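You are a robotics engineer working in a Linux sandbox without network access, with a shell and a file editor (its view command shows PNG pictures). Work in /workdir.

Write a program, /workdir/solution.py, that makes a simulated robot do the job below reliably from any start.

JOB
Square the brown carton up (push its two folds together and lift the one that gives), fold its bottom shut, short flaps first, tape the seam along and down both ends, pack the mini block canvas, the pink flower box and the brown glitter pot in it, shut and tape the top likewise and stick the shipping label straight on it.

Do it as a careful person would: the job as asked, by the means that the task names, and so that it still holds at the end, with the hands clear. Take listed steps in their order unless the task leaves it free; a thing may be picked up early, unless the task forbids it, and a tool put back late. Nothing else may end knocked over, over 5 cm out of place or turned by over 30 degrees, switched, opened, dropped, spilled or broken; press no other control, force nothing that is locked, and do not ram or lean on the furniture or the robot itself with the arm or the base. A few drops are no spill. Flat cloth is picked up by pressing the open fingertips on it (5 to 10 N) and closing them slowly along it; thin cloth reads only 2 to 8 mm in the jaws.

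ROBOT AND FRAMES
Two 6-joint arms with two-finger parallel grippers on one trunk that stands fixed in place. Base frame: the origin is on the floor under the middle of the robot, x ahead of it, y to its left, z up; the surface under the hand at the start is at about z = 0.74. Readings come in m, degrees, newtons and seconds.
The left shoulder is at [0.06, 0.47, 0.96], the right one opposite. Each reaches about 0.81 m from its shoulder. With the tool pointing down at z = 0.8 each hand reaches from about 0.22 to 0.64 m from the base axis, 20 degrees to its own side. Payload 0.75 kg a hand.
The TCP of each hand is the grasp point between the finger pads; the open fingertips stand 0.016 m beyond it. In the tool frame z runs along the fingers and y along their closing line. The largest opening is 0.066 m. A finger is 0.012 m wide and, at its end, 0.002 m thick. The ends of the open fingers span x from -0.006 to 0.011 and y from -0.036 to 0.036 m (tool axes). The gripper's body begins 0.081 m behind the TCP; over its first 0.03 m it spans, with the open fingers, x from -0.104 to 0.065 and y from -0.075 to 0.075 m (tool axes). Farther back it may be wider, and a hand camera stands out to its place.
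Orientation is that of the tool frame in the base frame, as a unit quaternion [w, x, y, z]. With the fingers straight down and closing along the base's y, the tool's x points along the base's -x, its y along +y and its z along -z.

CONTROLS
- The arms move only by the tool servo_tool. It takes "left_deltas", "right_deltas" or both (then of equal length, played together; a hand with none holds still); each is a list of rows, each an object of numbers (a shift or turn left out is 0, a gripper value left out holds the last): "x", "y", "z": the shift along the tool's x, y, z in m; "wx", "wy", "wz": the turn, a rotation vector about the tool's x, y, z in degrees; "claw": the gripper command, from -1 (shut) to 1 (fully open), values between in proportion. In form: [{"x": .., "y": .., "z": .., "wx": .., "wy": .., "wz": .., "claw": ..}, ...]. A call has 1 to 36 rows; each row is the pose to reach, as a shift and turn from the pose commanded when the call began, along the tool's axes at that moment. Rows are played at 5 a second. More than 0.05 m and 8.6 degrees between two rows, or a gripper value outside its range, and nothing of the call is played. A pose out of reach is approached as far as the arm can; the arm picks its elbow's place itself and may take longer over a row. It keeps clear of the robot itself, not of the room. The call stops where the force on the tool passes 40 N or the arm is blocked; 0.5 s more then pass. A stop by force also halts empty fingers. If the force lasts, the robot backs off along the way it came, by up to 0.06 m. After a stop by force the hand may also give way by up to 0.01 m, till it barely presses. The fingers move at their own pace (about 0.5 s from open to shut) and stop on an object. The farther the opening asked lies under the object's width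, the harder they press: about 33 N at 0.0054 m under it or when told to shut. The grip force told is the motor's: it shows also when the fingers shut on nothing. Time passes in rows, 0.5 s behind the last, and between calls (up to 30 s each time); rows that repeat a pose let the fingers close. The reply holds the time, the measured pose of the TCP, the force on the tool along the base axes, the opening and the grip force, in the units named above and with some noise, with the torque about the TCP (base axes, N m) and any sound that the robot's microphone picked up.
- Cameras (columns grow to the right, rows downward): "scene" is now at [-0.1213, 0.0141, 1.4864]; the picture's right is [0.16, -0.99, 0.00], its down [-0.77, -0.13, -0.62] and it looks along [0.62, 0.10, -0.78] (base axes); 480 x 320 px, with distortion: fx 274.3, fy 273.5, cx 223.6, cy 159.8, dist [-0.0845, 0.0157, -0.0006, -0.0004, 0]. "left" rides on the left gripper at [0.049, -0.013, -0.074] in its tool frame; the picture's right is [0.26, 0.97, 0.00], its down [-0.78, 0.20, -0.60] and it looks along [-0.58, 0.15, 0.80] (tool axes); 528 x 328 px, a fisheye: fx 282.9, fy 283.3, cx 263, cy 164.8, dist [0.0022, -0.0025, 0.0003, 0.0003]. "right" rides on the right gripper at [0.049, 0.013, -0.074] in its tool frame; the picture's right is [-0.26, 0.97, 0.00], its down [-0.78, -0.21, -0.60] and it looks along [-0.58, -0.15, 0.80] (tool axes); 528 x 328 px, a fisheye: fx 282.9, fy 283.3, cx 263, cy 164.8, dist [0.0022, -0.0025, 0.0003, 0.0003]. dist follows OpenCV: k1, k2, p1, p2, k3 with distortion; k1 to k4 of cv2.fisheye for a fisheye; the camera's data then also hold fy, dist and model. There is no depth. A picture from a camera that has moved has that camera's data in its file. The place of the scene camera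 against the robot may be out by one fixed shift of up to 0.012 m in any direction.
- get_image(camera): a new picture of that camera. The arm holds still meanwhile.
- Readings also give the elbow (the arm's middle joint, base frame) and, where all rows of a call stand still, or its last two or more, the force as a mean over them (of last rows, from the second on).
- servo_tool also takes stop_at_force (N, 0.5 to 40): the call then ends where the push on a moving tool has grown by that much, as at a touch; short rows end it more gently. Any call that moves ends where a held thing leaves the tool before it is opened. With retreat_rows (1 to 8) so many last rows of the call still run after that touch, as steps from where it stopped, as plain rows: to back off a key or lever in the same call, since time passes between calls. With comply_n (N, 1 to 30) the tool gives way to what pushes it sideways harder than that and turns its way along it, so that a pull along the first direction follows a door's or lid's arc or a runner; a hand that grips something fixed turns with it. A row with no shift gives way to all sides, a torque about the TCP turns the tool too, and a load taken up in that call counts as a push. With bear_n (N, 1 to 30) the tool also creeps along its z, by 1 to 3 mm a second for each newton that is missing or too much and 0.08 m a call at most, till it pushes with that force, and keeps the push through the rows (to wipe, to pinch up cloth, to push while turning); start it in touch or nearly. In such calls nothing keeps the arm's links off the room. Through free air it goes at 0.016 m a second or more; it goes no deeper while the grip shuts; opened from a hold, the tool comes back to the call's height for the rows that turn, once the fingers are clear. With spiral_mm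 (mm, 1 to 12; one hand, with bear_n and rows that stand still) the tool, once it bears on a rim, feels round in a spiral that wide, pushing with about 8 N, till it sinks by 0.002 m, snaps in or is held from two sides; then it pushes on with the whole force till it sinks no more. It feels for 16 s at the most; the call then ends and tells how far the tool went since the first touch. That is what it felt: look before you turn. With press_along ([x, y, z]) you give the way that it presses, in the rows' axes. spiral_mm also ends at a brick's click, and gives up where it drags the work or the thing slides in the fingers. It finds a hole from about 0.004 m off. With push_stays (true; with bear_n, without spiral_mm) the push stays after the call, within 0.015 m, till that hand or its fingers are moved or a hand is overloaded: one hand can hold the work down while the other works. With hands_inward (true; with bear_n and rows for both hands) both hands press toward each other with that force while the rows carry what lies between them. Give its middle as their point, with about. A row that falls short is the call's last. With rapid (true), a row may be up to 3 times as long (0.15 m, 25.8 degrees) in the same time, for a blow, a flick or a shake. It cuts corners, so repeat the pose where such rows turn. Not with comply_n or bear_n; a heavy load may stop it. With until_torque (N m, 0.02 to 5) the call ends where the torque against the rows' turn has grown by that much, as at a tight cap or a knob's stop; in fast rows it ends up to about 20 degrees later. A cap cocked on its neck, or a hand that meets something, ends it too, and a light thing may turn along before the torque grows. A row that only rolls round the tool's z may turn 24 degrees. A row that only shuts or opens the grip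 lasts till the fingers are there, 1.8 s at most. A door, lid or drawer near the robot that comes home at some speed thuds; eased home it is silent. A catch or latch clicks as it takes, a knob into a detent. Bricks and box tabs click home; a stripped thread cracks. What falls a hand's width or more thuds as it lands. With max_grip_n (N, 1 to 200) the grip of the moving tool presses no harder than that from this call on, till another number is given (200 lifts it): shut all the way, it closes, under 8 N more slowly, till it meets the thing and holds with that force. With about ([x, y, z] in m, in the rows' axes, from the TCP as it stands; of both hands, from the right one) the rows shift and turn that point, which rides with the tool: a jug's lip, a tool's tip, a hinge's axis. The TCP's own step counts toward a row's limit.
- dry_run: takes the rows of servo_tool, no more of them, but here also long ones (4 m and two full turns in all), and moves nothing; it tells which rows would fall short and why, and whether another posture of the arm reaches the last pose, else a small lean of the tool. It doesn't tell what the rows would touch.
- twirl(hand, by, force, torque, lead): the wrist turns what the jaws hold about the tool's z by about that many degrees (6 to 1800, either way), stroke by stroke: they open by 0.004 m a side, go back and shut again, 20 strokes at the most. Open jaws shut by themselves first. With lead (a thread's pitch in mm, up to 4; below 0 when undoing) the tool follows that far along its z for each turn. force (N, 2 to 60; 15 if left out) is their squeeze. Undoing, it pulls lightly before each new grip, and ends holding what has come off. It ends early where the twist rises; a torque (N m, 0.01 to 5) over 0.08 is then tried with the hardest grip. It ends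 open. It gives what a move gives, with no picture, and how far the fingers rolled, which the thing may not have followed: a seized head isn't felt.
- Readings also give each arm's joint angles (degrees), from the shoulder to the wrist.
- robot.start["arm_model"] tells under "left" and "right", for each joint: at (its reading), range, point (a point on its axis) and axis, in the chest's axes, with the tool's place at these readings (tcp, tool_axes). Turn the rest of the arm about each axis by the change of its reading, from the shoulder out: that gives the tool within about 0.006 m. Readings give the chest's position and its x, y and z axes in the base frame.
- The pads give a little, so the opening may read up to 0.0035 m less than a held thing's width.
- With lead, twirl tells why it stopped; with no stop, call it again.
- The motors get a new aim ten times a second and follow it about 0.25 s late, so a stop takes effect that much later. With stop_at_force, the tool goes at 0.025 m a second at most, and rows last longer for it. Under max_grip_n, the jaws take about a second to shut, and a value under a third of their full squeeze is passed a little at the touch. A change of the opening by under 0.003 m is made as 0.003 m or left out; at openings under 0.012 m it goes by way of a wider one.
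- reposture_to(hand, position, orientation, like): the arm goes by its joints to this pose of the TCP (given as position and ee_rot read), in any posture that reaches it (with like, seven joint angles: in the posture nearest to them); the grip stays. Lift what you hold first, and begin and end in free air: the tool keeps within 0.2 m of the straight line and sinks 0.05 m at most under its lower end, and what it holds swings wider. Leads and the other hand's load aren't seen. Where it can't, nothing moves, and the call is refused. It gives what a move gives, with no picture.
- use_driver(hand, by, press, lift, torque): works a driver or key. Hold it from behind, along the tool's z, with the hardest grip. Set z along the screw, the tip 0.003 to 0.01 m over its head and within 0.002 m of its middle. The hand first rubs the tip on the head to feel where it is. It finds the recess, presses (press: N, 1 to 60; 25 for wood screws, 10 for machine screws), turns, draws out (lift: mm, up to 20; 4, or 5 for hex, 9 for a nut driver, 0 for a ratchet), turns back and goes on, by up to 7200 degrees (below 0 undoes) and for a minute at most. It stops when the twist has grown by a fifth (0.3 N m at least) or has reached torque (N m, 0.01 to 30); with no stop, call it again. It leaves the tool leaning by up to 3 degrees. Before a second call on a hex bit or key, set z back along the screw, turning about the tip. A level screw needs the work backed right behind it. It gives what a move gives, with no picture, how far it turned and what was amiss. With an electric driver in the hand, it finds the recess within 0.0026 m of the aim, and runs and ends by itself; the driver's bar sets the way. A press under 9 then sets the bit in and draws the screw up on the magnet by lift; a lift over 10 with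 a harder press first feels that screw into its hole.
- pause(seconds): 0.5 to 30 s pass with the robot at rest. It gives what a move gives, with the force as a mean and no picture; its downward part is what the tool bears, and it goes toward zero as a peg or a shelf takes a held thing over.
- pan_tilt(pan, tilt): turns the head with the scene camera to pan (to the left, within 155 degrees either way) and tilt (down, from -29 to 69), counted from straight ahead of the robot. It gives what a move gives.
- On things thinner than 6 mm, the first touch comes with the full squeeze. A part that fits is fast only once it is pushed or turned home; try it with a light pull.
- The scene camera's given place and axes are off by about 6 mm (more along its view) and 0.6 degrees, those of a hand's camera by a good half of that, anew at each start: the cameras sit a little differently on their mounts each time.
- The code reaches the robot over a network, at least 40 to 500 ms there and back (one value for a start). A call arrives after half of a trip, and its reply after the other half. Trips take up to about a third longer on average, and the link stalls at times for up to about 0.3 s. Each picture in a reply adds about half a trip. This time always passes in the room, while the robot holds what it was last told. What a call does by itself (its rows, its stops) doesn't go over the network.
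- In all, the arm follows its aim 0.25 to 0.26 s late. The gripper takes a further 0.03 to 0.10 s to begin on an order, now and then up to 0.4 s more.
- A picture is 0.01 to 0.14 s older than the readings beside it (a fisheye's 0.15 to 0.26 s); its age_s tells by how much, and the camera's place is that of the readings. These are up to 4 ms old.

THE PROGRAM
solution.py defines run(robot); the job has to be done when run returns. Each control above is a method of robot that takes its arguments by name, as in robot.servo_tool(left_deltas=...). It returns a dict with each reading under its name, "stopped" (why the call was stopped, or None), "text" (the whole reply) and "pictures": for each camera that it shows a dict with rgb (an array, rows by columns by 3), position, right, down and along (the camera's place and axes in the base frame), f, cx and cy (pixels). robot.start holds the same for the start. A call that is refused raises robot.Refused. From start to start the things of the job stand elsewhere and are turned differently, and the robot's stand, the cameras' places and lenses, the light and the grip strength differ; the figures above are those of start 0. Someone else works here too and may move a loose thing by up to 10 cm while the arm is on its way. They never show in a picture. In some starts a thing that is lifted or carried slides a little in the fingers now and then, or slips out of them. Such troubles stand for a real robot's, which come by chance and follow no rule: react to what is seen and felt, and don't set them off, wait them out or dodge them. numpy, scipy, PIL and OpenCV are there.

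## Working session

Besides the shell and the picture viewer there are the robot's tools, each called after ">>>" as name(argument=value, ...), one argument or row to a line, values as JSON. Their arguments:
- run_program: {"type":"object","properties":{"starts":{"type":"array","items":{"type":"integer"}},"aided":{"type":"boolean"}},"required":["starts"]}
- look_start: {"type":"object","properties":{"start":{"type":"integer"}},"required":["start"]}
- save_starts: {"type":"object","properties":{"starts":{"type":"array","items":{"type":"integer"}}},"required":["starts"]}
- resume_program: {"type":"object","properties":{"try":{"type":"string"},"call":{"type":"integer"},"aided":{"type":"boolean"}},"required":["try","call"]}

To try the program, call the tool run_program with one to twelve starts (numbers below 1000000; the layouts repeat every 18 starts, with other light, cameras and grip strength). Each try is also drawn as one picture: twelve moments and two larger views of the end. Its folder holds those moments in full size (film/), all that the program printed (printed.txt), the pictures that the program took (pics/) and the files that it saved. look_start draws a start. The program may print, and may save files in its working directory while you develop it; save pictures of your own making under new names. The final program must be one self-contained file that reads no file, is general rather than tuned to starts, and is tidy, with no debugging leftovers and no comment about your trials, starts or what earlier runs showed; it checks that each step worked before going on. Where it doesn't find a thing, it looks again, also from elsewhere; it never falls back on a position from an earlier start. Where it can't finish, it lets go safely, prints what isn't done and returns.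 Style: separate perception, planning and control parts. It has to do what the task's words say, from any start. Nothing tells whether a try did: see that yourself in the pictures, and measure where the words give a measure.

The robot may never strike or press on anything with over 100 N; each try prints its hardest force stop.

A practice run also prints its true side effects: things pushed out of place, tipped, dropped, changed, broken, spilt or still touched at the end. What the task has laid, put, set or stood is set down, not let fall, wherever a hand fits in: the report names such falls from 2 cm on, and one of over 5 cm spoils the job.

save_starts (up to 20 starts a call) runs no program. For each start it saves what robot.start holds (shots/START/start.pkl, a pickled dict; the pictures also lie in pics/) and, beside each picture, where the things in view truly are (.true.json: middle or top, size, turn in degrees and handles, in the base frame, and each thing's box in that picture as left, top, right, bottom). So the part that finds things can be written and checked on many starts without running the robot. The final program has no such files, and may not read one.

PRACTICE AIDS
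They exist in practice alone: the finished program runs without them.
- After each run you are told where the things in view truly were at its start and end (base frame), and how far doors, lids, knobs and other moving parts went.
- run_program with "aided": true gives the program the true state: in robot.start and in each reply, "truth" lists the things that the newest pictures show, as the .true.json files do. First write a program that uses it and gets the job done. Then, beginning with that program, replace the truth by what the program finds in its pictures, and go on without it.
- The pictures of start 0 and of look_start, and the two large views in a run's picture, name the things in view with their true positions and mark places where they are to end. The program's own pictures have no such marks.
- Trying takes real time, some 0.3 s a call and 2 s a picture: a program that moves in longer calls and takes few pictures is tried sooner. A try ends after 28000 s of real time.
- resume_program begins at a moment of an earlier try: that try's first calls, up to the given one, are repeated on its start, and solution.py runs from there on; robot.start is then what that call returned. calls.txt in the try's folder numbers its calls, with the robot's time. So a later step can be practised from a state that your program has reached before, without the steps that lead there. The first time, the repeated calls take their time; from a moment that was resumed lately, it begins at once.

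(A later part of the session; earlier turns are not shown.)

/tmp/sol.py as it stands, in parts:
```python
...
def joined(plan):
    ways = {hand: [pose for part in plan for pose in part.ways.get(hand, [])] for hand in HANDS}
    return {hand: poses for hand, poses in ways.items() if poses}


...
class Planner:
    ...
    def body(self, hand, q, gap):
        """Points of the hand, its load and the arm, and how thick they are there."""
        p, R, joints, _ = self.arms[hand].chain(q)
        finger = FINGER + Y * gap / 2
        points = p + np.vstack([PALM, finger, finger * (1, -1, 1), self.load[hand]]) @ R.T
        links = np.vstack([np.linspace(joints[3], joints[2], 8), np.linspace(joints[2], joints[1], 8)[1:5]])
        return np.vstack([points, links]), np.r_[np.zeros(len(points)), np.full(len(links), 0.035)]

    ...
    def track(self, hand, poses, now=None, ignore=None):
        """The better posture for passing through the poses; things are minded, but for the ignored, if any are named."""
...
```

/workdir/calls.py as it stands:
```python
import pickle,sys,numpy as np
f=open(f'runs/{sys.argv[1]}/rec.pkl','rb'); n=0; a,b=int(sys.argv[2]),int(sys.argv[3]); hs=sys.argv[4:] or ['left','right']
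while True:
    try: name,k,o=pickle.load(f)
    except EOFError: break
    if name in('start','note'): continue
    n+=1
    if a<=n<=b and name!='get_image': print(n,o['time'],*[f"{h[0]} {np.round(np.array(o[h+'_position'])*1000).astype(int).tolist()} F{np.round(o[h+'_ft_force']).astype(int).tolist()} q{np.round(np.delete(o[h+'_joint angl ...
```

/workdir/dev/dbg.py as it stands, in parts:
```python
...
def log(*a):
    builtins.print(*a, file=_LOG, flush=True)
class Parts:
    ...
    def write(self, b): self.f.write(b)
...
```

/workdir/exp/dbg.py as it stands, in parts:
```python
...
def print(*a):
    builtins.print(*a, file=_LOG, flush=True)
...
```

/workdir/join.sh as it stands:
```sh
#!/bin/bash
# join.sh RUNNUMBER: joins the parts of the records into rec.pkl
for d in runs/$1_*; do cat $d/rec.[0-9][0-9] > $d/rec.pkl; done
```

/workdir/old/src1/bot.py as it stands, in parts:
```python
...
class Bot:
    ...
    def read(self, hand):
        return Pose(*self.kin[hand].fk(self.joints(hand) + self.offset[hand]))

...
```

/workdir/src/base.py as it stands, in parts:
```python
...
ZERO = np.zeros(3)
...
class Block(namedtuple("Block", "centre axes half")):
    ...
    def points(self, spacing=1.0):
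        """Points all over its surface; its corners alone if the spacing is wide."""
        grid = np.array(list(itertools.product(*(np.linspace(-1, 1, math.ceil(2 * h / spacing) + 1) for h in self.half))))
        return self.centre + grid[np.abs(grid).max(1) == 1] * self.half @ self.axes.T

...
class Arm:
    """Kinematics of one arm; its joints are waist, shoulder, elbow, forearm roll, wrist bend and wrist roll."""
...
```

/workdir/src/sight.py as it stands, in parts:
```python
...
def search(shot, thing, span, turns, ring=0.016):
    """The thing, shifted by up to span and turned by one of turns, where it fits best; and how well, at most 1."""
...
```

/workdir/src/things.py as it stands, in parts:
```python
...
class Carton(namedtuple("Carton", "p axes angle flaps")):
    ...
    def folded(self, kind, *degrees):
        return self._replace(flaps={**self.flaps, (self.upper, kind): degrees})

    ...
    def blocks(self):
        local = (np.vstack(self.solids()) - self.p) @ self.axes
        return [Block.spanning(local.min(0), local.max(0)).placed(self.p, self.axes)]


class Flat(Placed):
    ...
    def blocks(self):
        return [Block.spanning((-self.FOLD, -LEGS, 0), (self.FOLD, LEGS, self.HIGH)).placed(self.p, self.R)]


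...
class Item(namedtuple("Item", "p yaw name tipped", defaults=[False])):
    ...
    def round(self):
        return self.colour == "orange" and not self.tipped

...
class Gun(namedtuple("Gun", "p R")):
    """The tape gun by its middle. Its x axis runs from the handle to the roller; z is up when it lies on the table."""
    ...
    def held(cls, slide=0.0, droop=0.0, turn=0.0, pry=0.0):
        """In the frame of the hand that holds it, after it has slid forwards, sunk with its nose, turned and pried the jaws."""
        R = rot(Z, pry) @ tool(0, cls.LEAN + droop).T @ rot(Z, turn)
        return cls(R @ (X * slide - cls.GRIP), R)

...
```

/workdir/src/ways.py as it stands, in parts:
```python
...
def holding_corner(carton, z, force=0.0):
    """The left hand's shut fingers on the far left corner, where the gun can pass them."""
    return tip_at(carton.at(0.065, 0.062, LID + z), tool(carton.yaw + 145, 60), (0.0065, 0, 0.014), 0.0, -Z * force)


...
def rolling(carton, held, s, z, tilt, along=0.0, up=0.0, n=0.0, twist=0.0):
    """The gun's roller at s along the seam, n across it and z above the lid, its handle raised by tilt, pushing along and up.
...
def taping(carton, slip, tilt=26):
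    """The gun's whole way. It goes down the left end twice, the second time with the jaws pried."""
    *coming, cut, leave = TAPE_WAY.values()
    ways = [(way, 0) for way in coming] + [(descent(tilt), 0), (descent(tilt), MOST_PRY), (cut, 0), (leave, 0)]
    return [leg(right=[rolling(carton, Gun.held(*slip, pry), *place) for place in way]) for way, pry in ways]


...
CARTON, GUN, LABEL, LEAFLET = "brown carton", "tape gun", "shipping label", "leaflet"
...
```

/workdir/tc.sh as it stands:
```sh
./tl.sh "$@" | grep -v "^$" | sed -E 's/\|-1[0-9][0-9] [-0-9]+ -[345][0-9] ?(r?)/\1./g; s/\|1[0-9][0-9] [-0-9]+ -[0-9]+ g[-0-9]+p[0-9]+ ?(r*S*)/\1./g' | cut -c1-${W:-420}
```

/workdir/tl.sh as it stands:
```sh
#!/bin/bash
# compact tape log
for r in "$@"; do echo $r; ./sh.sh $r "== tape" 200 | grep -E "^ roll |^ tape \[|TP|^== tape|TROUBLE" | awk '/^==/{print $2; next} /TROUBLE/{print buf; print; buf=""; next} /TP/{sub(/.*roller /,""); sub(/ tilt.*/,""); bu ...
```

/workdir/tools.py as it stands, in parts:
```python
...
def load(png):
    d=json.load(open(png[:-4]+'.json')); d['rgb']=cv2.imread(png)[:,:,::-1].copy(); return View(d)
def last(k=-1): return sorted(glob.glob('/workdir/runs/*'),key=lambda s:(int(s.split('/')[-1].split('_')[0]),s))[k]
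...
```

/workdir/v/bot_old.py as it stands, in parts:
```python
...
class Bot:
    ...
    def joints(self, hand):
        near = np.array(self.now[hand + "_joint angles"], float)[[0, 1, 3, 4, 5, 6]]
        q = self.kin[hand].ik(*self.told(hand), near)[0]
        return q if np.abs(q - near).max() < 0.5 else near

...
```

```bash
cd /workdir; for s in 202 210; do grep -E "TP|TROUBLE" runs/135_start$s/log.txt | sed -E 's/ +/ /g; s/up\[[^]]*\]//; s/\|d\|.*//' | awk '/TROUBLE/{k=0; print "--"; next} ++k<=5' | cut -c5-90; done; ./tl.sh 135_start202 | sed -n 2p | cut -c230-520; sed -n '/^def holding_shut/,/^def stowing/p' src/ways.py | head -50
```

```text
box [ 388. -208. 876.] yaw115.2  roller [-80. 11. 35.] tilt73 
box [ 387. -207. 877.] yaw115.4  roller [-120. -4. -19.] tilt76 
box [ 388. -208. 876.] yaw114.9  roller [-82. -6. 10.] tilt63 
box [ 387. -208. 876.] yaw114.6  roller [ 4. -3. 9.] tilt56 
box [ 387. -208. 876.] yaw114.6  roller [76. -2. 9.] tilt47 

box [ 388. -209. 876.] yaw115.5  roller [-81. 10. 35.] tilt73 
box [ 387. -208. 877.] yaw115.4  roller [-122. -5. -20.] tilt75 
box [ 387. -208. 876.] yaw115.1  roller [-82. -9. 10.] tilt62 
box [ 387. -208. 876.] yaw114.8  roller [ 3. -1. 10.] tilt55 
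box [ 387. -208. 876.] yaw114.8  roller [74. -1. 9.] tilt47 

box [ 396. -196. 876.] yaw109.7  roller [-78. 5. 35.] tilt73 
box [ 396. -197. 876.] yaw110.0  roller [-121. 1. -12.] tilt73 
box [ 396. -196. 876.] yaw109.7  roller [-80. -0. 10.] tilt62 
box [ 396. -196. 876.] yaw109.4  roller [ 7. 1. 10.] tilt55 
box [ 396. -196. 876.] yaw109.4  roller [80. 1. 8.] tilt47 

box [ 396. -198. 876.] yaw110.2  roller [-79. 7. 34.] tilt73 
box [ 396. -198. 876.] yaw110.2  roller [-119. 1. -14.] tilt74 
box [ 396. -198. 876.] yaw110.0  roller [-70. -3. 11.] tilt65 
box [ 396. -198. 876.] yaw109.8  roller [16. -0. 10.] tilt58 
box [ 396. -198. 876.] yaw109.8  roller [86. 0. 10.] tilt49 

def holding_shut(carton, z, force=0.0):
    """The left hand's open fingers astride the seam, so far from the left end that the gun does not tip the carton."""
    return tip_at(carton.at(0.048, 0, LID + z), tool(min(carton.yaw + 180, 277), 52), (0.0065, 0, 0.016), OPEN, -Z * force)


def holding_corner(carton, z, force=0.0):
    """The left hand's shut fingers on the far left corner, where the gun can pass them."""
    return tip_at(carton.at(0.065, 0.062, LID + z), tool(carton.yaw + 145, 60), (0.0065, 0, 0.014), 0.0, -Z * force)


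def pressing_shut(carton):
    return [leg(left=holding_shut(carton, 0.1)), leg(left=holding_shut(carton, 0.055)),
            leg(left=[holding_shut(carton, 0.02, 5), holding_shut(carton, 0, 13)], step=0.008, hold=2)]


def pressing_corner(carton):
    return [leg(left=[holding_corner(carton, 0), holding_corner(carton, 0, 16)], step=0.008, hold=2)]


def grasp_of(item, turn, lean, tilt=0.0):
    """The fingers astride an item, leaning along it and tilted across it about their tips."""
    yaw, z = item.yaw + turn, (0.031 if item.tipped else max(0.0265, item.size[2] - 0.004)) + 0.003 * ramp(abs(tilt), 8, 16)
    tilting = rot(heading(yaw), tilt)
    return Pose(item.p + Z * (z - 0.013) + tilting @ Z * 0.013, tilting @ tool(yaw, lean), OPEN)


def before(grasp, back=0.1):
    """Where the hand's camera has a clear view of what the hand is about to take."""
    return shifted(grasp, grasp.R @ vec(0.025, 0, -back))


def picking(hand, item, *how):
    grasp = grasp_of(item, *how)
    above = shifted(grasp, unit(Z - grasp.R[:, 1] * grasp.R[2, 1]) * 0.035)
    return [leg(**{hand: before(grasp)}), leg(**{hand: above}, hold=1), leg(**{hand: grasp}, step=0.01, hold=1)]


def carrying(hand, item, goal, *how):
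    """From the grasp of an item to where it stands as goal."""
    start, end = (grasp_of(place, *how)._replace(gap=None) for place in (item, goal))
    return [leg(**{hand: shifted(start, Z * 0.048)}, step=0.015), leg(**{hand: shifted(end, Z * 0.048)}),
            leg(**{hand: [shifted(end, Z * 0.012), end]}, step=0.012, hold=2)]


STOWING_LEAN = 12
# Each item's tilt across the carton, which sets it beside the middle with the hand in the middle; and the height of its bed.
BEDS = {"mini block canvas": (24, 0.012), "pink flower box": (-14, 0.012), "brown glitter pot": (-14, 0.044)}


def stowing(carton, item, aside=0.0):
```

```bash
cd /workdir && cat > t_lag.py <<'E'
import re,sys,glob,numpy as np
for f in sorted(sum((glob.glob(f'runs/{r}_start*/log.txt') for r in sys.argv[1:]),[])):
    out=[]; rd=None
    for l in open(f):
        m=re.search(r'roll \[ ?(-0.1\d+ +-0.018|-0.062|0.085) .*-> \[\s*(\S+)\s+(\S+)\s+(\S+?)\s*\]',l)
        if m: rd=(m.group(1),float(m.group(2)))
        elif 'TP' in l and rd:
            v=[float(x) for x in re.search(r'roller \[\s*(\S+)\s+(\S+)\s+(\S+?)\s*\]',l).groups()]
            out.append((' |' if '0.018' in rd[0] else '')+f'{rd[1]-v[0]:.0f}'); rd=None
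    print(f[5:8]+'/'+f[14:-8],','.join(out).replace(', |',' |'),end=' ;; ')
E
python3 t_lag.py 123 126 127 132 133 135; echo; ./join.sh 135 >/dev/null 2>&1; grep -n "slip" runs/135_start202/log.txt | head -4; python3 calls.py 135_start202 248 285 right | cut -c1-110
```

```text
123/109  |8,3,4 |6,1,1 ;; 123/113  |6,1,3 |3,-1,0 ;; 123/144  |3,-4,-1 |15,5,7 |4,-4,-2 ;; 123/177  |6,-5,-4 |6,-3,-3 ;; 123/24  |7,-3,-1 |8,-3,-3 |5,-6,-5 ;; 123/45  |9,5,7 |10,3,6 ;; 126/46  ;; 126/47  |8,7,10 |15,10,11 ;; 126/48  |14,-3,-1 |11,-5,-2 |14,-5,-4 ;; 126/49  |9,-1,1 |9,-2,-1 ;; 126/50  |9,1,3 |16,4,172 |18,1,165 |15,2,2 ;; 126/51  ;; 126/52  |14,-1,4 |7,-6,-4 ;; 126/53  |21,8,6 |22,5,6 ;; 126/54  |8,7,8 |5,2,3 ;; 126/55  |12,2,1 |7,-1,0 ;; 126/56  |20,1,0 ;; 126/57  |6,-4,-1 |8,1,-1 ;; 127/58  |7,-4,-1 ;; 127/59  |15,3,2 |14,0,1 ;; 127/60  |14,17 |8,-3,-1 ;; 127/61  |14,1,2 |15,5,176 |25,5,7 ;; 127/62  |23,1,165 |24,12,168 |18,0,3 |22,2,4 ;; 127/63  |6,1,1 |8,-5,-3 ;; 132/64  |13,1,3 |12,9,10 |16,2,1 ;; 132/65  |14,10,11 |10,17,14 ;; 132/66  |11,0,1 |9,-3,-2 ;; 132/67  |14,0,3 |8,0,2 ;; 132/68  |16,8,8 |16,9,7 |14,10,9 |14,6,7 |20,7,6 ;; 132/69  |24,8,7 |23,4,4 ;; 132/70  |15,-6,-4 |15,-5,-6 ;; 132/71  |19,3,6 |21,3,3 ;; 132/72  |4,-1,0 |3,-5,-4 ;; 132/73  |3,-5,-6 |10,1,2 ;; 132/74  |10,-1,-1 |17,4,6 |18,1,-1 ;; 132/78  |22,15,16 |23,3,8 ;; 133/65  |15,10 |8,8,9 |11,6 |8,9,9 |13,38 |11,12,12 ;; 133/68  |18,17 |21,22,23 |16,25 |21,9,10 ;; 135/202  |17,26,23 |17,28,25 ;; 135/210  |23,23,19 |20,12,11 ;; 
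75:   gun slip [-5.  0.  1.] 0 true lean 2 [ 0. -5. -2.]
78:   gun slip [-4.  1. -2.] 0 true lean 1 [ 0.  7. -8.]
97:   gun slip [-4.  1. -2.] 6 true lean 1 [  2.  12. -13.]
127:   gun slip [ 3.  1. -3.] 0 true lean 0 [  8. -13.  -0.]
248 469.6 r [426 -307 1083] F[4 -2 -13] q[33 -20 123 142 -31 27] g22  heard: rip
249 471.4 r [422 -308 1095] F[5 -2 -12] q[32 -22 121 148 -32 20] g22  heard: rip
251 477.7 r [392 -236 1119] F[-3 -8 -2] q[52 -16 113 129 -50 35] g24  heard: rip, rip
252 479.5 r [392 -236 1119] F[-2 -7 -2] q[52 -16 113 129 -50 35] g24 
253 481.2 r [392 -236 1119] F[-2 -6 -2] q[52 -16 113 129 -50 35] g24 
256 486.7 r [350 -137 1111] F[-2 -9 -2] q[70 -2 101 120 -66 46] g24  heard: rip, rip
259 491.8 r [310 -51 1098] F[-1 -9 -2] q[80 15 84 115 -80 45] g23  heard: rip, rip
261 495.4 r [310 -51 1098] F[0 -7 -3] q[80 15 84 115 -80 45] g23  heard: rip
264 500.5 r [277 16 1087] F[-1 -17 -7] q[86 32 63 111 -91 35] g22 
265 505.1 r [275 34 1018] F[0 5 -3] q[88 46 58 102 -97 29] g24  heard: snap, rip
267 506.8 r [275 34 1017] F[-2 -11 -3] q[88 46 58 102 -97 27] g25 
268 508.2 r [275 34 1016] F[-2 2 -2] q[88 46 58 102 -97 26] g25 
269 509.7 r [274 35 1009] F[-2 6 0] q[88 47 59 102 -97 25] g25  heard: rip
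270 511.2 r [273 36 1002] F[-2 3 0] q[88 47 59 102 -97 25] g26 
271 512.8 r [273 36 994] F[-2 6 0] q[88 48 60 103 -96 26] g26 
272 514.4 r [272 37 986] F[-3 6 0] q[88 48 60 103 -96 26] g26 
276 517.2 r [283 49 994] F[0 -11 -3] q[87 49 55 104 -94 24] g26 
277 520.6 r [284 42 1020] F[-1 23 -5] q[87 47 55 102 -96 20] g26  heard: rip
279 522.3 r [284 42 1020] F[-1 24 -5] q[87 47 55 102 -96 20] g26 
280 523.7 r [284 41 1020] F[-2 2 -1] q[87 47 55 102 -96 20] g26 
281 525.2 r [284 41 1010] F[-2 5 0] q[87 48 56 102 -96 21] g26  heard: rip
282 526.8 r [284 42 1002] F[-2 3 0] q[87 48 56 102 -96 22] g26 
283 528.3 r [284 42 995] F[-2 7 1] q[87 49 57 102 -96 23] g26 
284 529.9 r [283 42 988] F[-2 6 1] q[87 49 58 102 -95 24] g26 
```

```bash
cd /workdir && ./join.sh 133 >/dev/null 2>&1; cat > t_lag2.py <<'E'
import pickle,sys,glob,re,numpy as np
for d in sorted(sum((glob.glob(f'runs/{r}_start*') for r in sys.argv[1:]),[])):
    L=open(d+'/log.txt').read()
    rd=[(m.group(1),float(m.group(2)),float(m.group(4)),m.group(5).count('rip')) for m in re.finditer(r'roll \[ ?(-0.085|-0.062|0.02 |0.085) .*-> \[\s*(\S+)\s+(\S+)\s+(\S+?)\s*\] (.*)',L)]
    f=open(d+'/rec.pkl','rb'); want=None; out=''; k=0; ff=0
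    while True:
        try: name,kk,o=pickle.load(f)
        except Exception: break
        if name=='note':
            if o[0]=='seam' and o[1][0] in(-.085,-.062,.02,.085): want=o[1][0]; g=last['right_finger_gap']*1e3; ff=last['right_finger_force']
            elif o[0]=='tp' and want is not None:
                while float(rd[k][0])!=want: k+=1
                r=rd[k]; k+=1
                out+=f' || g{g:.1f}' if want==-.085 else f' |{g:.1f} L{r[1]-o[3][0]*1e3:.0f} z{r[2]:.0f} r{r[3]}'
                want=None
        else: last=o
    print(d[5:8]+'/'+d[14:],f'F{ff:.0f}',out)
E
python3 t_lag2.py 132 133 135; sed -n '/def held/,/^$/p' src/things.py; grep -n "STIFF\|def command\|def offset\|push" src/bot.py | cut -c1-170
```

```text
    def held(cls, slide=0.0, droop=0.0, turn=0.0, pry=0.0):
        """In the frame of the hand that holds it, after it has slid forwards, sunk with its nose, turned and pried the jaws."""
        R = rot(Z, pry) @ tool(0, cls.LEAN + droop).T @ rot(Z, turn)
        return cls(R @ (X * slide - cls.GRIP), R)

23:        self.command, self.goal, self.slide, self.push, self.burden = {}, {}, {}, {}, {}
29:        """Tells what the hand holds: its weight, its centre and the point that pushes (tool axes)."""
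47:        return Pose(*self.arms[hand].fk(self.posture(hand)), None, self.push[hand])
64:        self.goal[hand], self.slide[hand], self.push[hand] = q, np.zeros(6), ZERO
71:    def commands(self, hand, rows):
72:        """For each row: the joint command, its goal, the way that the joints slide and the push."""
75:        for q, _, push in rows:
78:            effort = np.cross(axes, p + R @ contact - points) @ push
84:            out.append((q - self.SAG * weight + self.GIVE * effort + friction, q, slide, push))
106:        """rows: for each hand a list of (true joint angles, gap, push). Returns why it stopped, or None."""
132:                self.command[hand], self.goal[hand], self.slide[hand], self.push[hand] = commands[hand][j - 1]
138:        pressing = {hand: [(self.posture(hand), None, self.push[hand])] * 3 for hand in HANDS
139:                    if hand not in moving and self.push[hand].any()}
151:            n = max(max(pieces(w[k - 1], w[k], step, turn), math.ceil(np.linalg.norm(w[k].push - w[k - 1].push) / 3))
163:                    rows[hand].append((q[hand], w[k].gap, w[k - 1].push * (1 - u) + w[k].push * u))
171:        return self.play({hand: [(self.posture(hand), gap, self.push[hand])] * rows}, STRAINING, max_grip_n=force)Traceback (most recent call last):
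  File "/workdir/t_lag2.py", line 10, in <module>
    if o[0]=='seam' and o[1][0] in(-.085,-.062,.02,.085): want=o[1][0]; g=last['right_finger_gap']*1e3; ff=last['right_finger_force']
                                                                          ~~~~^^^^^^^^^^^^^^^^^^^^
KeyError: 'right_finger_gap'
```

```bash
cd /workdir && sed -i "s/        else: last=o/        elif 'right_finger_gap' in o: last=o/" t_lag2.py && python3 t_lag2.py 132 133 135; sed -n 10,22p src/bot.py; sed -n 71,86p src/bot.py
```

```text
132/64 F29  || g21.8 |22.1 L-85 z11 r2 |22.1 L29 z10 r2 |22.1 L127 z9 r2 || g21.8 |22.7 L-98 z11 r0 |22.9 L34 z8 r3 |22.9 L125 z5 r2 || g21.8 |22.1 L-87 z10 r2 |22.1 L31 z9 r2 |22.1 L124 z7 r2
132/65 F33  || g21.7 |22.2 L-88 z11 r2 |22.0 L31 z8 r3 |22.0 L131 z6 r2 || g21.7 |23.0 L-92 z10 r2 |23.0 L32 z6 r3 |22.5 L123 z4 r2
132/66 F34  || g21.8 |22.1 L-83 z11 r2 |22.1 L32 z10 r2 |22.1 L120 z9 r2 || g21.8 |22.1 L-78 z9 r2 |22.1 L41 z9 r3 |22.1 L130 z7 r2
132/67 F33  || g21.8 |22.0 L-84 z14 r2 |22.0 L31 z12 r2 |22.0 L120 z11 r2 || g21.8 |22.0 L-86 z11 r2 |22.0 L37 z9 r3 |22.1 L129 z8 r2
132/68 F25  || g22.0 |22.9 L-98 z11 r2 |22.9 L27 z10 r3 |22.9 L124 z7 r2 || g22.0 |23.0 L-98 z11 r0 |22.9 L30 z8 r0 |22.9 L120 z6 r0 || g22.0 |23.2 L-104 z11 r0 |23.2 L13 z8 r0 |23.2 L105 z5 r0 || g22.0 |22.9 L-97 z10 r0 |22.9 L25 z9 r2 |22.9 L115 z7 r2 || g22.0 |22.7 L-93 z10 r1 |22.9 L29 z8 r2 |22.9 L119 z5 r2
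132/69 F20  || g21.9 |22.6 L-82 z9 r3 |22.6 L31 z6 r3 |22.6 L120 z5 r2 || g21.9 |22.3 L-84 z6 r2 |22.3 L35 z5 r2 |22.3 L128 z4 r3
132/70 F33  || g21.7 |22.0 L-85 z10 r2 |22.0 L30 z9 r3 |22.0 L119 z9 r2 || g21.7 |22.0 L-77 z7 r2 |22.0 L32 z8 r3 |22.0 L121 z8 r2
132/71 F26  || g21.8 |22.4 L-88 z13 r2 |22.4 L22 z12 r3 |22.7 L116 z10 r2 || g21.8 |22.4 L-91 z12 r2 |22.4 L29 z10 r2 |22.4 L121 z9 r2
132/72 F33  || g21.7 |21.9 L-79 z13 r2 |21.9 L33 z12 r2 |21.9 L124 z10 r2 || g21.7 |21.9 L-81 z11 r2 |21.9 L37 z10 r3 |21.9 L127 z9 r2
132/73 F30  || g21.7 |21.7 L-77 z11 r2 |21.7 L41 z10 r3 |22.0 L132 z9 r2 || g21.7 |22.0 L-74 z9 r2 |22.0 L37 z8 r3 |22.0 L129 z7 r2
132/74 F27  || g21.9 |21.9 L-81 z9 r2 |21.9 L32 z9 r3 |22.1 L130 z7 r2 || g21.9 |22.4 L-91 z9 r0 |22.4 L28 z7 r0 |22.6 L119 z6 r0 || g21.9 |22.1 L-78 z8 r2 |22.1 L39 z7 r3 |22.1 L130 z5 r2
132/78 F23  || g21.9 |22.9 L-96 z11 r2 |22.9 L17 z8 r3 |23.0 L112 z5 r2 || g21.9 |22.6 L-94 z11 r2 |22.7 L27 z8 r3 |22.7 L116 z5 r2
133/65 F33  || g21.7 || g21.7 |22.0 L-83 z13 r3 |22.0 L37 z10 r2 |22.0 L137 z7 r2 || g21.7 || g21.7 |22.0 L-78 z12 r2 |22.0 L36 z10 r3 |22.0 L134 z6 r2 || g21.7 || g22.0 |22.5 L-73 z8 r2 |22.5 L44 z5 r3 |22.2 L131 z2 r2
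133/68 F25  || g22.0 || g22.0 |23.2 L-100 z12 r1 |23.2 L18 z9 r3 |23.2 L111 z5 r2 || g22.0 || g22.0 |22.7 L-85 z13 r2 |22.7 L32 z10 r3 |22.7 L118 z6 r2
135/202 F24  || g21.9 |23.6 L-85 z10 r2 |23.6 L36 z5 r2 |23.0 L133 z2 r2 || g21.9 |23.8 L-81 z9 r2 |23.8 L34 z5 r2 |23.0 L131 z2 r1
135/210 F22  || g21.9 |23.4 L-84 z7 r2 |23.4 L34 z4 r2 |23.0 L124 z2 r1 || g21.9 |22.4 L-79 z10 r2 |22.4 L33 z8 r3 |22.4 L126 z5 r2
    """Moves the hands through true poses in the base frame, making up for the give, sag and friction of the joints."""
    GIVE = vec(0.8, 0.29, 0.3, 1.0, 1.3, 5.4)  # degrees for each N m
    SAG = vec(0, 0.156, 0.12, 0.6, 0.45, 0)
    FRICTION = vec(0.17, 0.08, 0.33, 0.15, 0.17, 0.12)  # degrees
    LOADED_FRICTION = vec(0, 0.1, 0, 0, 0, 0)
    LEAD = 5.8  # degrees that a command may lie beyond its joint, well short of where the arm counts as blocked

    def __init__(self, robot):
        self.robot = robot
        self.now = dict(robot.start)
        self.plain = {hand: Arm(hand) for hand in HANDS}  # the arms as the robot takes them to be
        self.arms = dict(self.plain)
        self.heard = ""
    def commands(self, hand, rows):
        """For each row: the joint command, its goal, the way that the joints slide and the push."""
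        arm, last, slide, out = self.arms[hand], self.goal[hand], self.slide[hand], []
        held, centre, contact = self.burden[hand]
        for q, _, push in rows:
            q = q - arm.offset
            p, R, points, axes = arm.chain(q)
            effort = np.cross(axes, p + R @ contact - points) @ push
            effort *= self.LEAD / max(self.LEAD, np.abs(self.GIVE * effort).max())
            effort += np.cross(axes, p + R @ centre - points) @ Z * held
            weight = arm.weight(q)
            slide, last = np.clip(slide + (q - last) / 0.2, -1, 1), q
            friction = slide * (self.FRICTION + self.LOADED_FRICTION * abs(weight))
            out.append((q - self.SAG * weight + self.GIVE * effort + friction, q, slide, push))
        return out
```

```bash
cd /workdir; cat t_st.py | cut -c1-200; sed -n '/^Site/,/^def best_hug/p' src/ways.py | head -50
```

```text
import pickle,os,sys
os.system('cd /workdir; cat src/base.py src/things.py src/sight.py src/route.py src/ways.py src/bot.py src/job.py > /tmp/sol.py'); sys.path.insert(0,'/tmp')
from sol import *
import sol as S
np.set_printoptions(precision=3,suppress=True,linewidth=200)
def load(run,tag):
    d=pickle.load(open(f'/workdir/runs/{run}/state_{tag}.pkl','rb'))
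    W={n:getattr(S,v[1])(*v[2]) for n,v in d['vars']['things'].items()}
    pl=Planner({h:Arm(h,e) for h,e in d['arms'].items()})
    for n,t in W.items():
        if n in d['obst']: pl.things[n]=t.blocks()
    return W,pl
def why(pl,plan,ignore=(),hands=HANDS):
    o=''
    for h,P in joined(plan).items():
        if h not in hands: continue
        t=pl.track(h,P); J=np.array(t.joints); a=pl.arms[h]
        m=np.minimum(J-a.offset-a.LOW,a.HIGH-J+a.offset); i,k=np.unravel_index(m.argmin(),m.shape)
        c={n:[pl.clearance(h,[q],P[0].gap or .02,[m for m in pl.things if m!=n]) for q in J] for n in pl.things if n not in ignore}; n=min(c,key=lambda n:min(c[n]))
        o+=f' | {h[0]} m{t.margin:.0f} j{k}={J[i,k]:.0f}@{i/len(J):.2f} c{min(c[n])*1000:.0f} {n[-6:]}@{np.argmin(c[n])/len(J):.2f}'
    return o
Site = namedtuple("Site", "places plans")
FOLDING = Site(list(itertools.product((0.385, 0.4), (-0.185, -0.17), (98, 95, 101))), [folding])
TAPING = Site(list(itertools.product((0.382,), (-0.205, -0.192, -0.218), (113, 110, 116))), [folding_long, sealing])
LYING = Site(list(itertools.product((0.42, 0.405), (-0.185, -0.17, -0.155), (94, 90, 98))), [righting])
PACKING = Site(FOLDING.places, [lambda carton, name=name: stowing(carton, Item(ZERO, 0, name)) for name in ITEMS[:2]])
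LABELLING = Site(TAPING.places + FOLDING.places, [lambda carton: labelling(label_on(carton))])
OUT_OF_THE_WAY = [(apart((x, y), (0.36, 0.14)), vec(x, y, TABLE), yaw) for x in (0.34, 0.38, 0.42, 0.46)
                  for y in np.arange(0.12, 0.34, 0.04) for yaw in (-20, -60)]
RELAY_ROOM = [Block.spanning((0.28, -0.04, TABLE), (0.40, 0.07, 1.0))]
WORK_ROOM = [Block.spanning((0.25, -0.32, TABLE), (0.55, -0.015, 1.0)),
             Block.spanning((-0.14, -0.10, 0), (0.17, 0.10, 0.2)).placed(vec(0.39, -0.18, TABLE), rot(Z, 112))]


def nearness(blocks, others):
    points = np.vstack([block.points(0.02) for block in blocks])
    return min(other.distance(points).min() for other in others)


def moved(old, new):
    """By how much a thing's place has changed, with a degree counted as a millimetre."""
    return max(apart(old.p, new.p), abs(wrap(new.yaw - old.yaw)) / 1000)


def leeway(item, swept, hand):
    """How far an item stays off the blocks that the carton sweeps and the points that a hand passes."""
    return min(item.blocks()[0].distance(hand).min() - 0.006, nearness(item.blocks(), swept + WORK_ROOM))


def crowded(gun):
    """Whether the hand would be short of room at the gun once the carton stands ready for taping."""
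    (x, y, yaw), grasp = TAPING.places[0], holding_gun(Gun.held(), gun)
    return Carton.resting(vec(x, y, 0), yaw, "bottom").blocks()[0].distance(grasp.p + PALM @ grasp.R.T).min() < 0.03


def clearing(planner, flat, items):
    """Where to slide the flat carton before it is squared up; and the room needed for both, as arguments for leeway."""
    def cost_of(goal):
        return 0.2 * (goal is not flat) + moved(flat, goal) + max(0.0, abs(goal.yaw - 90) - 10) / 15

    fixed = planner.blocks(ignore=("table", CARTON) + ITEMS)
    best, top = None, -np.inf
    goals = [Flat(vec(x, y, TABLE), yaw) for x in (0.39, 0.41, 0.43) for y in np.arange(-0.23, -0.1, 0.02) for yaw in (86, 95)]
    for goal in sorted([flat] + goals, key=cost_of):
        cost, by = cost_of(goal), vec(*(goal.p - flat.p)[:2], goal.yaw - flat.yaw)
        if 1 - cost <= top + 0.05:
            break
        swept = [flat.nudged(by * t).blocks()[0] for t in (0.25, 0.5, 0.75, 1)] if by.any() else []
        if swept and any(nearness(swept, [block]) < min(0.012, nearness(flat.blocks(), [block]) - 0.001) for block in fixed):
            continue
        for spot in (0, 0.03, -0.03):
```

```bash
cd /workdir; cat > t_tilt.py <<'E'
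from t_st import *
print(Arm.LOW,Arm.HIGH)
for run,tag in (('135_start202','tape'),('135_start210','tape'),('132_start68','tape2'),('132_start74','tape2'),('132_start78','tape')):
    W,pl=load(run,tag); c=W[CARTON].folded('long',90,90); pl.things[CARTON]=c.blocks()
    ql=pl.track('left',[holding_corner(c,0)]).joints[0]; ql2=pl.track('left',[holding_corner(c,0.03)]).joints[0]
    o=''
    for T in ((60,50,45,45,40),(68,66,62,58,44)):
        way=[(-.062,.012,68),(0.02,.012,T[0]),(.085,.012,T[1]),(.108,.012,T[2]),(.112,.013,T[3]),(.138,.01,T[4]),(.14,-.016,26)]
        P=[rolling(c,Gun.held(),*w) for w in way]
        full=pl.track('right',joined(taping(c,ZERO))['right'][:14]).joints[-1]
        t=pl.track('right',P,full); J=np.array(t.joints); a=pl.arms['right']
        m=np.minimum(J-a.offset-a.LOW,a.HIGH-J+a.offset).min(0)
        pl.load['right']=np.vstack([b.points(0.01) for b in Gun.held().blocks()])
        def d(q,qq):
            A=pl.body('right',q,.022); B=pl.body('left',qq,0)
            return (cdist(A[0],B[0])-A[1][:,None]-B[1][None]).min()
        o+=f' | m{np.round(m)} hh {min(d(q,ql) for q in J)*1e3:.0f} {min(d(q,ql2) for q in J)*1e3:.0f}'
    print(run[9:],tag,o)
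E
python3 t_tilt.py
```

```text
[-175. -104.    2. -175. -105. -175.] [175.  70. 178. 175. 126. 175.]
202 tape  | m[ 86.  27.  57. 100.  37.  26.] hh 8 7 | m[ 86.  27.  57. 100.  37.  26.] hh 8 7
210 tape  | m[90. 14. 33. 99. 30. 19.] hh 8 7 | m[90. 14. 33. 99. 30. 19.] hh 8 7
68 tape2  | m[ 90.   9.  37. 103.  31.  30.] hh 8 7 | m[ 90.   9.  37. 103.  31.  30.] hh 8 7
74 tape2  | m[ 88.  15.  49. 100.  34.  36.] hh 8 7 | m[ 88.  15.  49. 100.  34.  36.] hh 8 7
78 tape  | m[ 92.  11.  26. 101.  28.  14.] hh 8 7 | m[ 92.  11.  26. 101.  28.  14.] hh 8 7
```

```bash
cd /workdir && sed -n '/    def body/,/^$/p' src/route.py; python3 - <<'E'
s=open('t_tilt.py').read()
s=s.replace("""hh {min(d(q,ql) for q in J)*1e3:.0f} {min(d(q,ql2) for q in J)*1e3:.0f}'""","""hh {np.round([d(q,ql2)*1e3 for q in J])} q5{np.round(J[:,4])}'; o+='\\n'""").replace("m{np.round(m)}","").replace(",('132_start68','tape2'),('132_start74','tape2'),('132_start78','tape')",",('132_start68','tape2')")
open('t_tilt.py','w').write(s)
E
python3 t_tilt.py
```

```text
    def body(self, hand, q, gap):
        """Points of the hand, its load and the arm, and how thick they are there."""
        p, R, joints, _ = self.arms[hand].chain(q)
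        finger = FINGER + Y * gap / 2
        points = p + np.vstack([PALM, finger, finger * (1, -1, 1), self.load[hand]]) @ R.T
        links = np.vstack([np.linspace(joints[3], joints[2], 8), np.linspace(joints[2], joints[1], 8)[1:5]])
        return np.vstack([points, links]), np.r_[np.zeros(len(points)), np.full(len(links), 0.035)]

[-175. -104.    2. -175. -105. -175.] [175.  70. 178. 175. 126. 175.]
202 tape  |  hh [95. 82. 69. 57. 46. 37. 31. 29. 29. 29. 21.  9.  8.  7.  9.  8.  8.  8.  8.  8.  8.  9.] q5[44. 47. 50. 53. 55. 58. 61. 64. 67. 70. 72. 75. 78. 80. 81. 82. 84. 86. 87. 88. 90. 91.]
 |  hh [95. 81. 67. 54. 42. 33. 29. 29. 29. 29. 24. 12.  7.  9.  8.  9.  8.  7.  8.  8.  9.] q5[44. 46. 48. 50. 52. 54. 57. 59. 61. 63. 66. 69. 72. 75. 78. 81. 84. 85. 87. 89. 91.]

210 tape  |  hh [95. 82. 69. 57. 46. 37. 31. 29. 29. 29. 21.  9.  8.  7.  9.  8.  8.  8.  8.  8.  8.  9.] q5[48. 51. 54. 57. 60. 62. 65. 68. 70. 73. 76. 78. 81. 84. 84. 86. 88. 90. 91. 92. 94. 95.]
 |  hh [95. 81. 67. 54. 42. 33. 29. 29. 29. 29. 24. 12.  7.  9.  8.  9.  8.  7.  8.  8.  9.] q5[48. 51. 53. 55. 56. 58. 61. 63. 65. 67. 70. 73. 76. 79. 82. 85. 88. 90. 91. 93. 95.]

68 tape2  |  hh [95. 82. 69. 57. 46. 37. 31. 29. 29. 29. 21.  9.  8.  7.  9.  8.  8.  8.  8.  8.  8.  9.] q5[43. 46. 49. 52. 55. 58. 60. 63. 66. 69. 72. 75. 77. 80. 81. 83. 85. 87. 88. 90. 92. 94.]
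 |  hh [95. 81. 67. 54. 42. 33. 29. 29. 29. 29. 24. 12.  7.  9.  8.  9.  8.  7.  8.  8.  9.] q5[43. 45. 47. 49. 51. 53. 55. 57. 60. 62. 65. 68. 71. 74. 78. 81. 84. 86. 89. 91. 94.]
```

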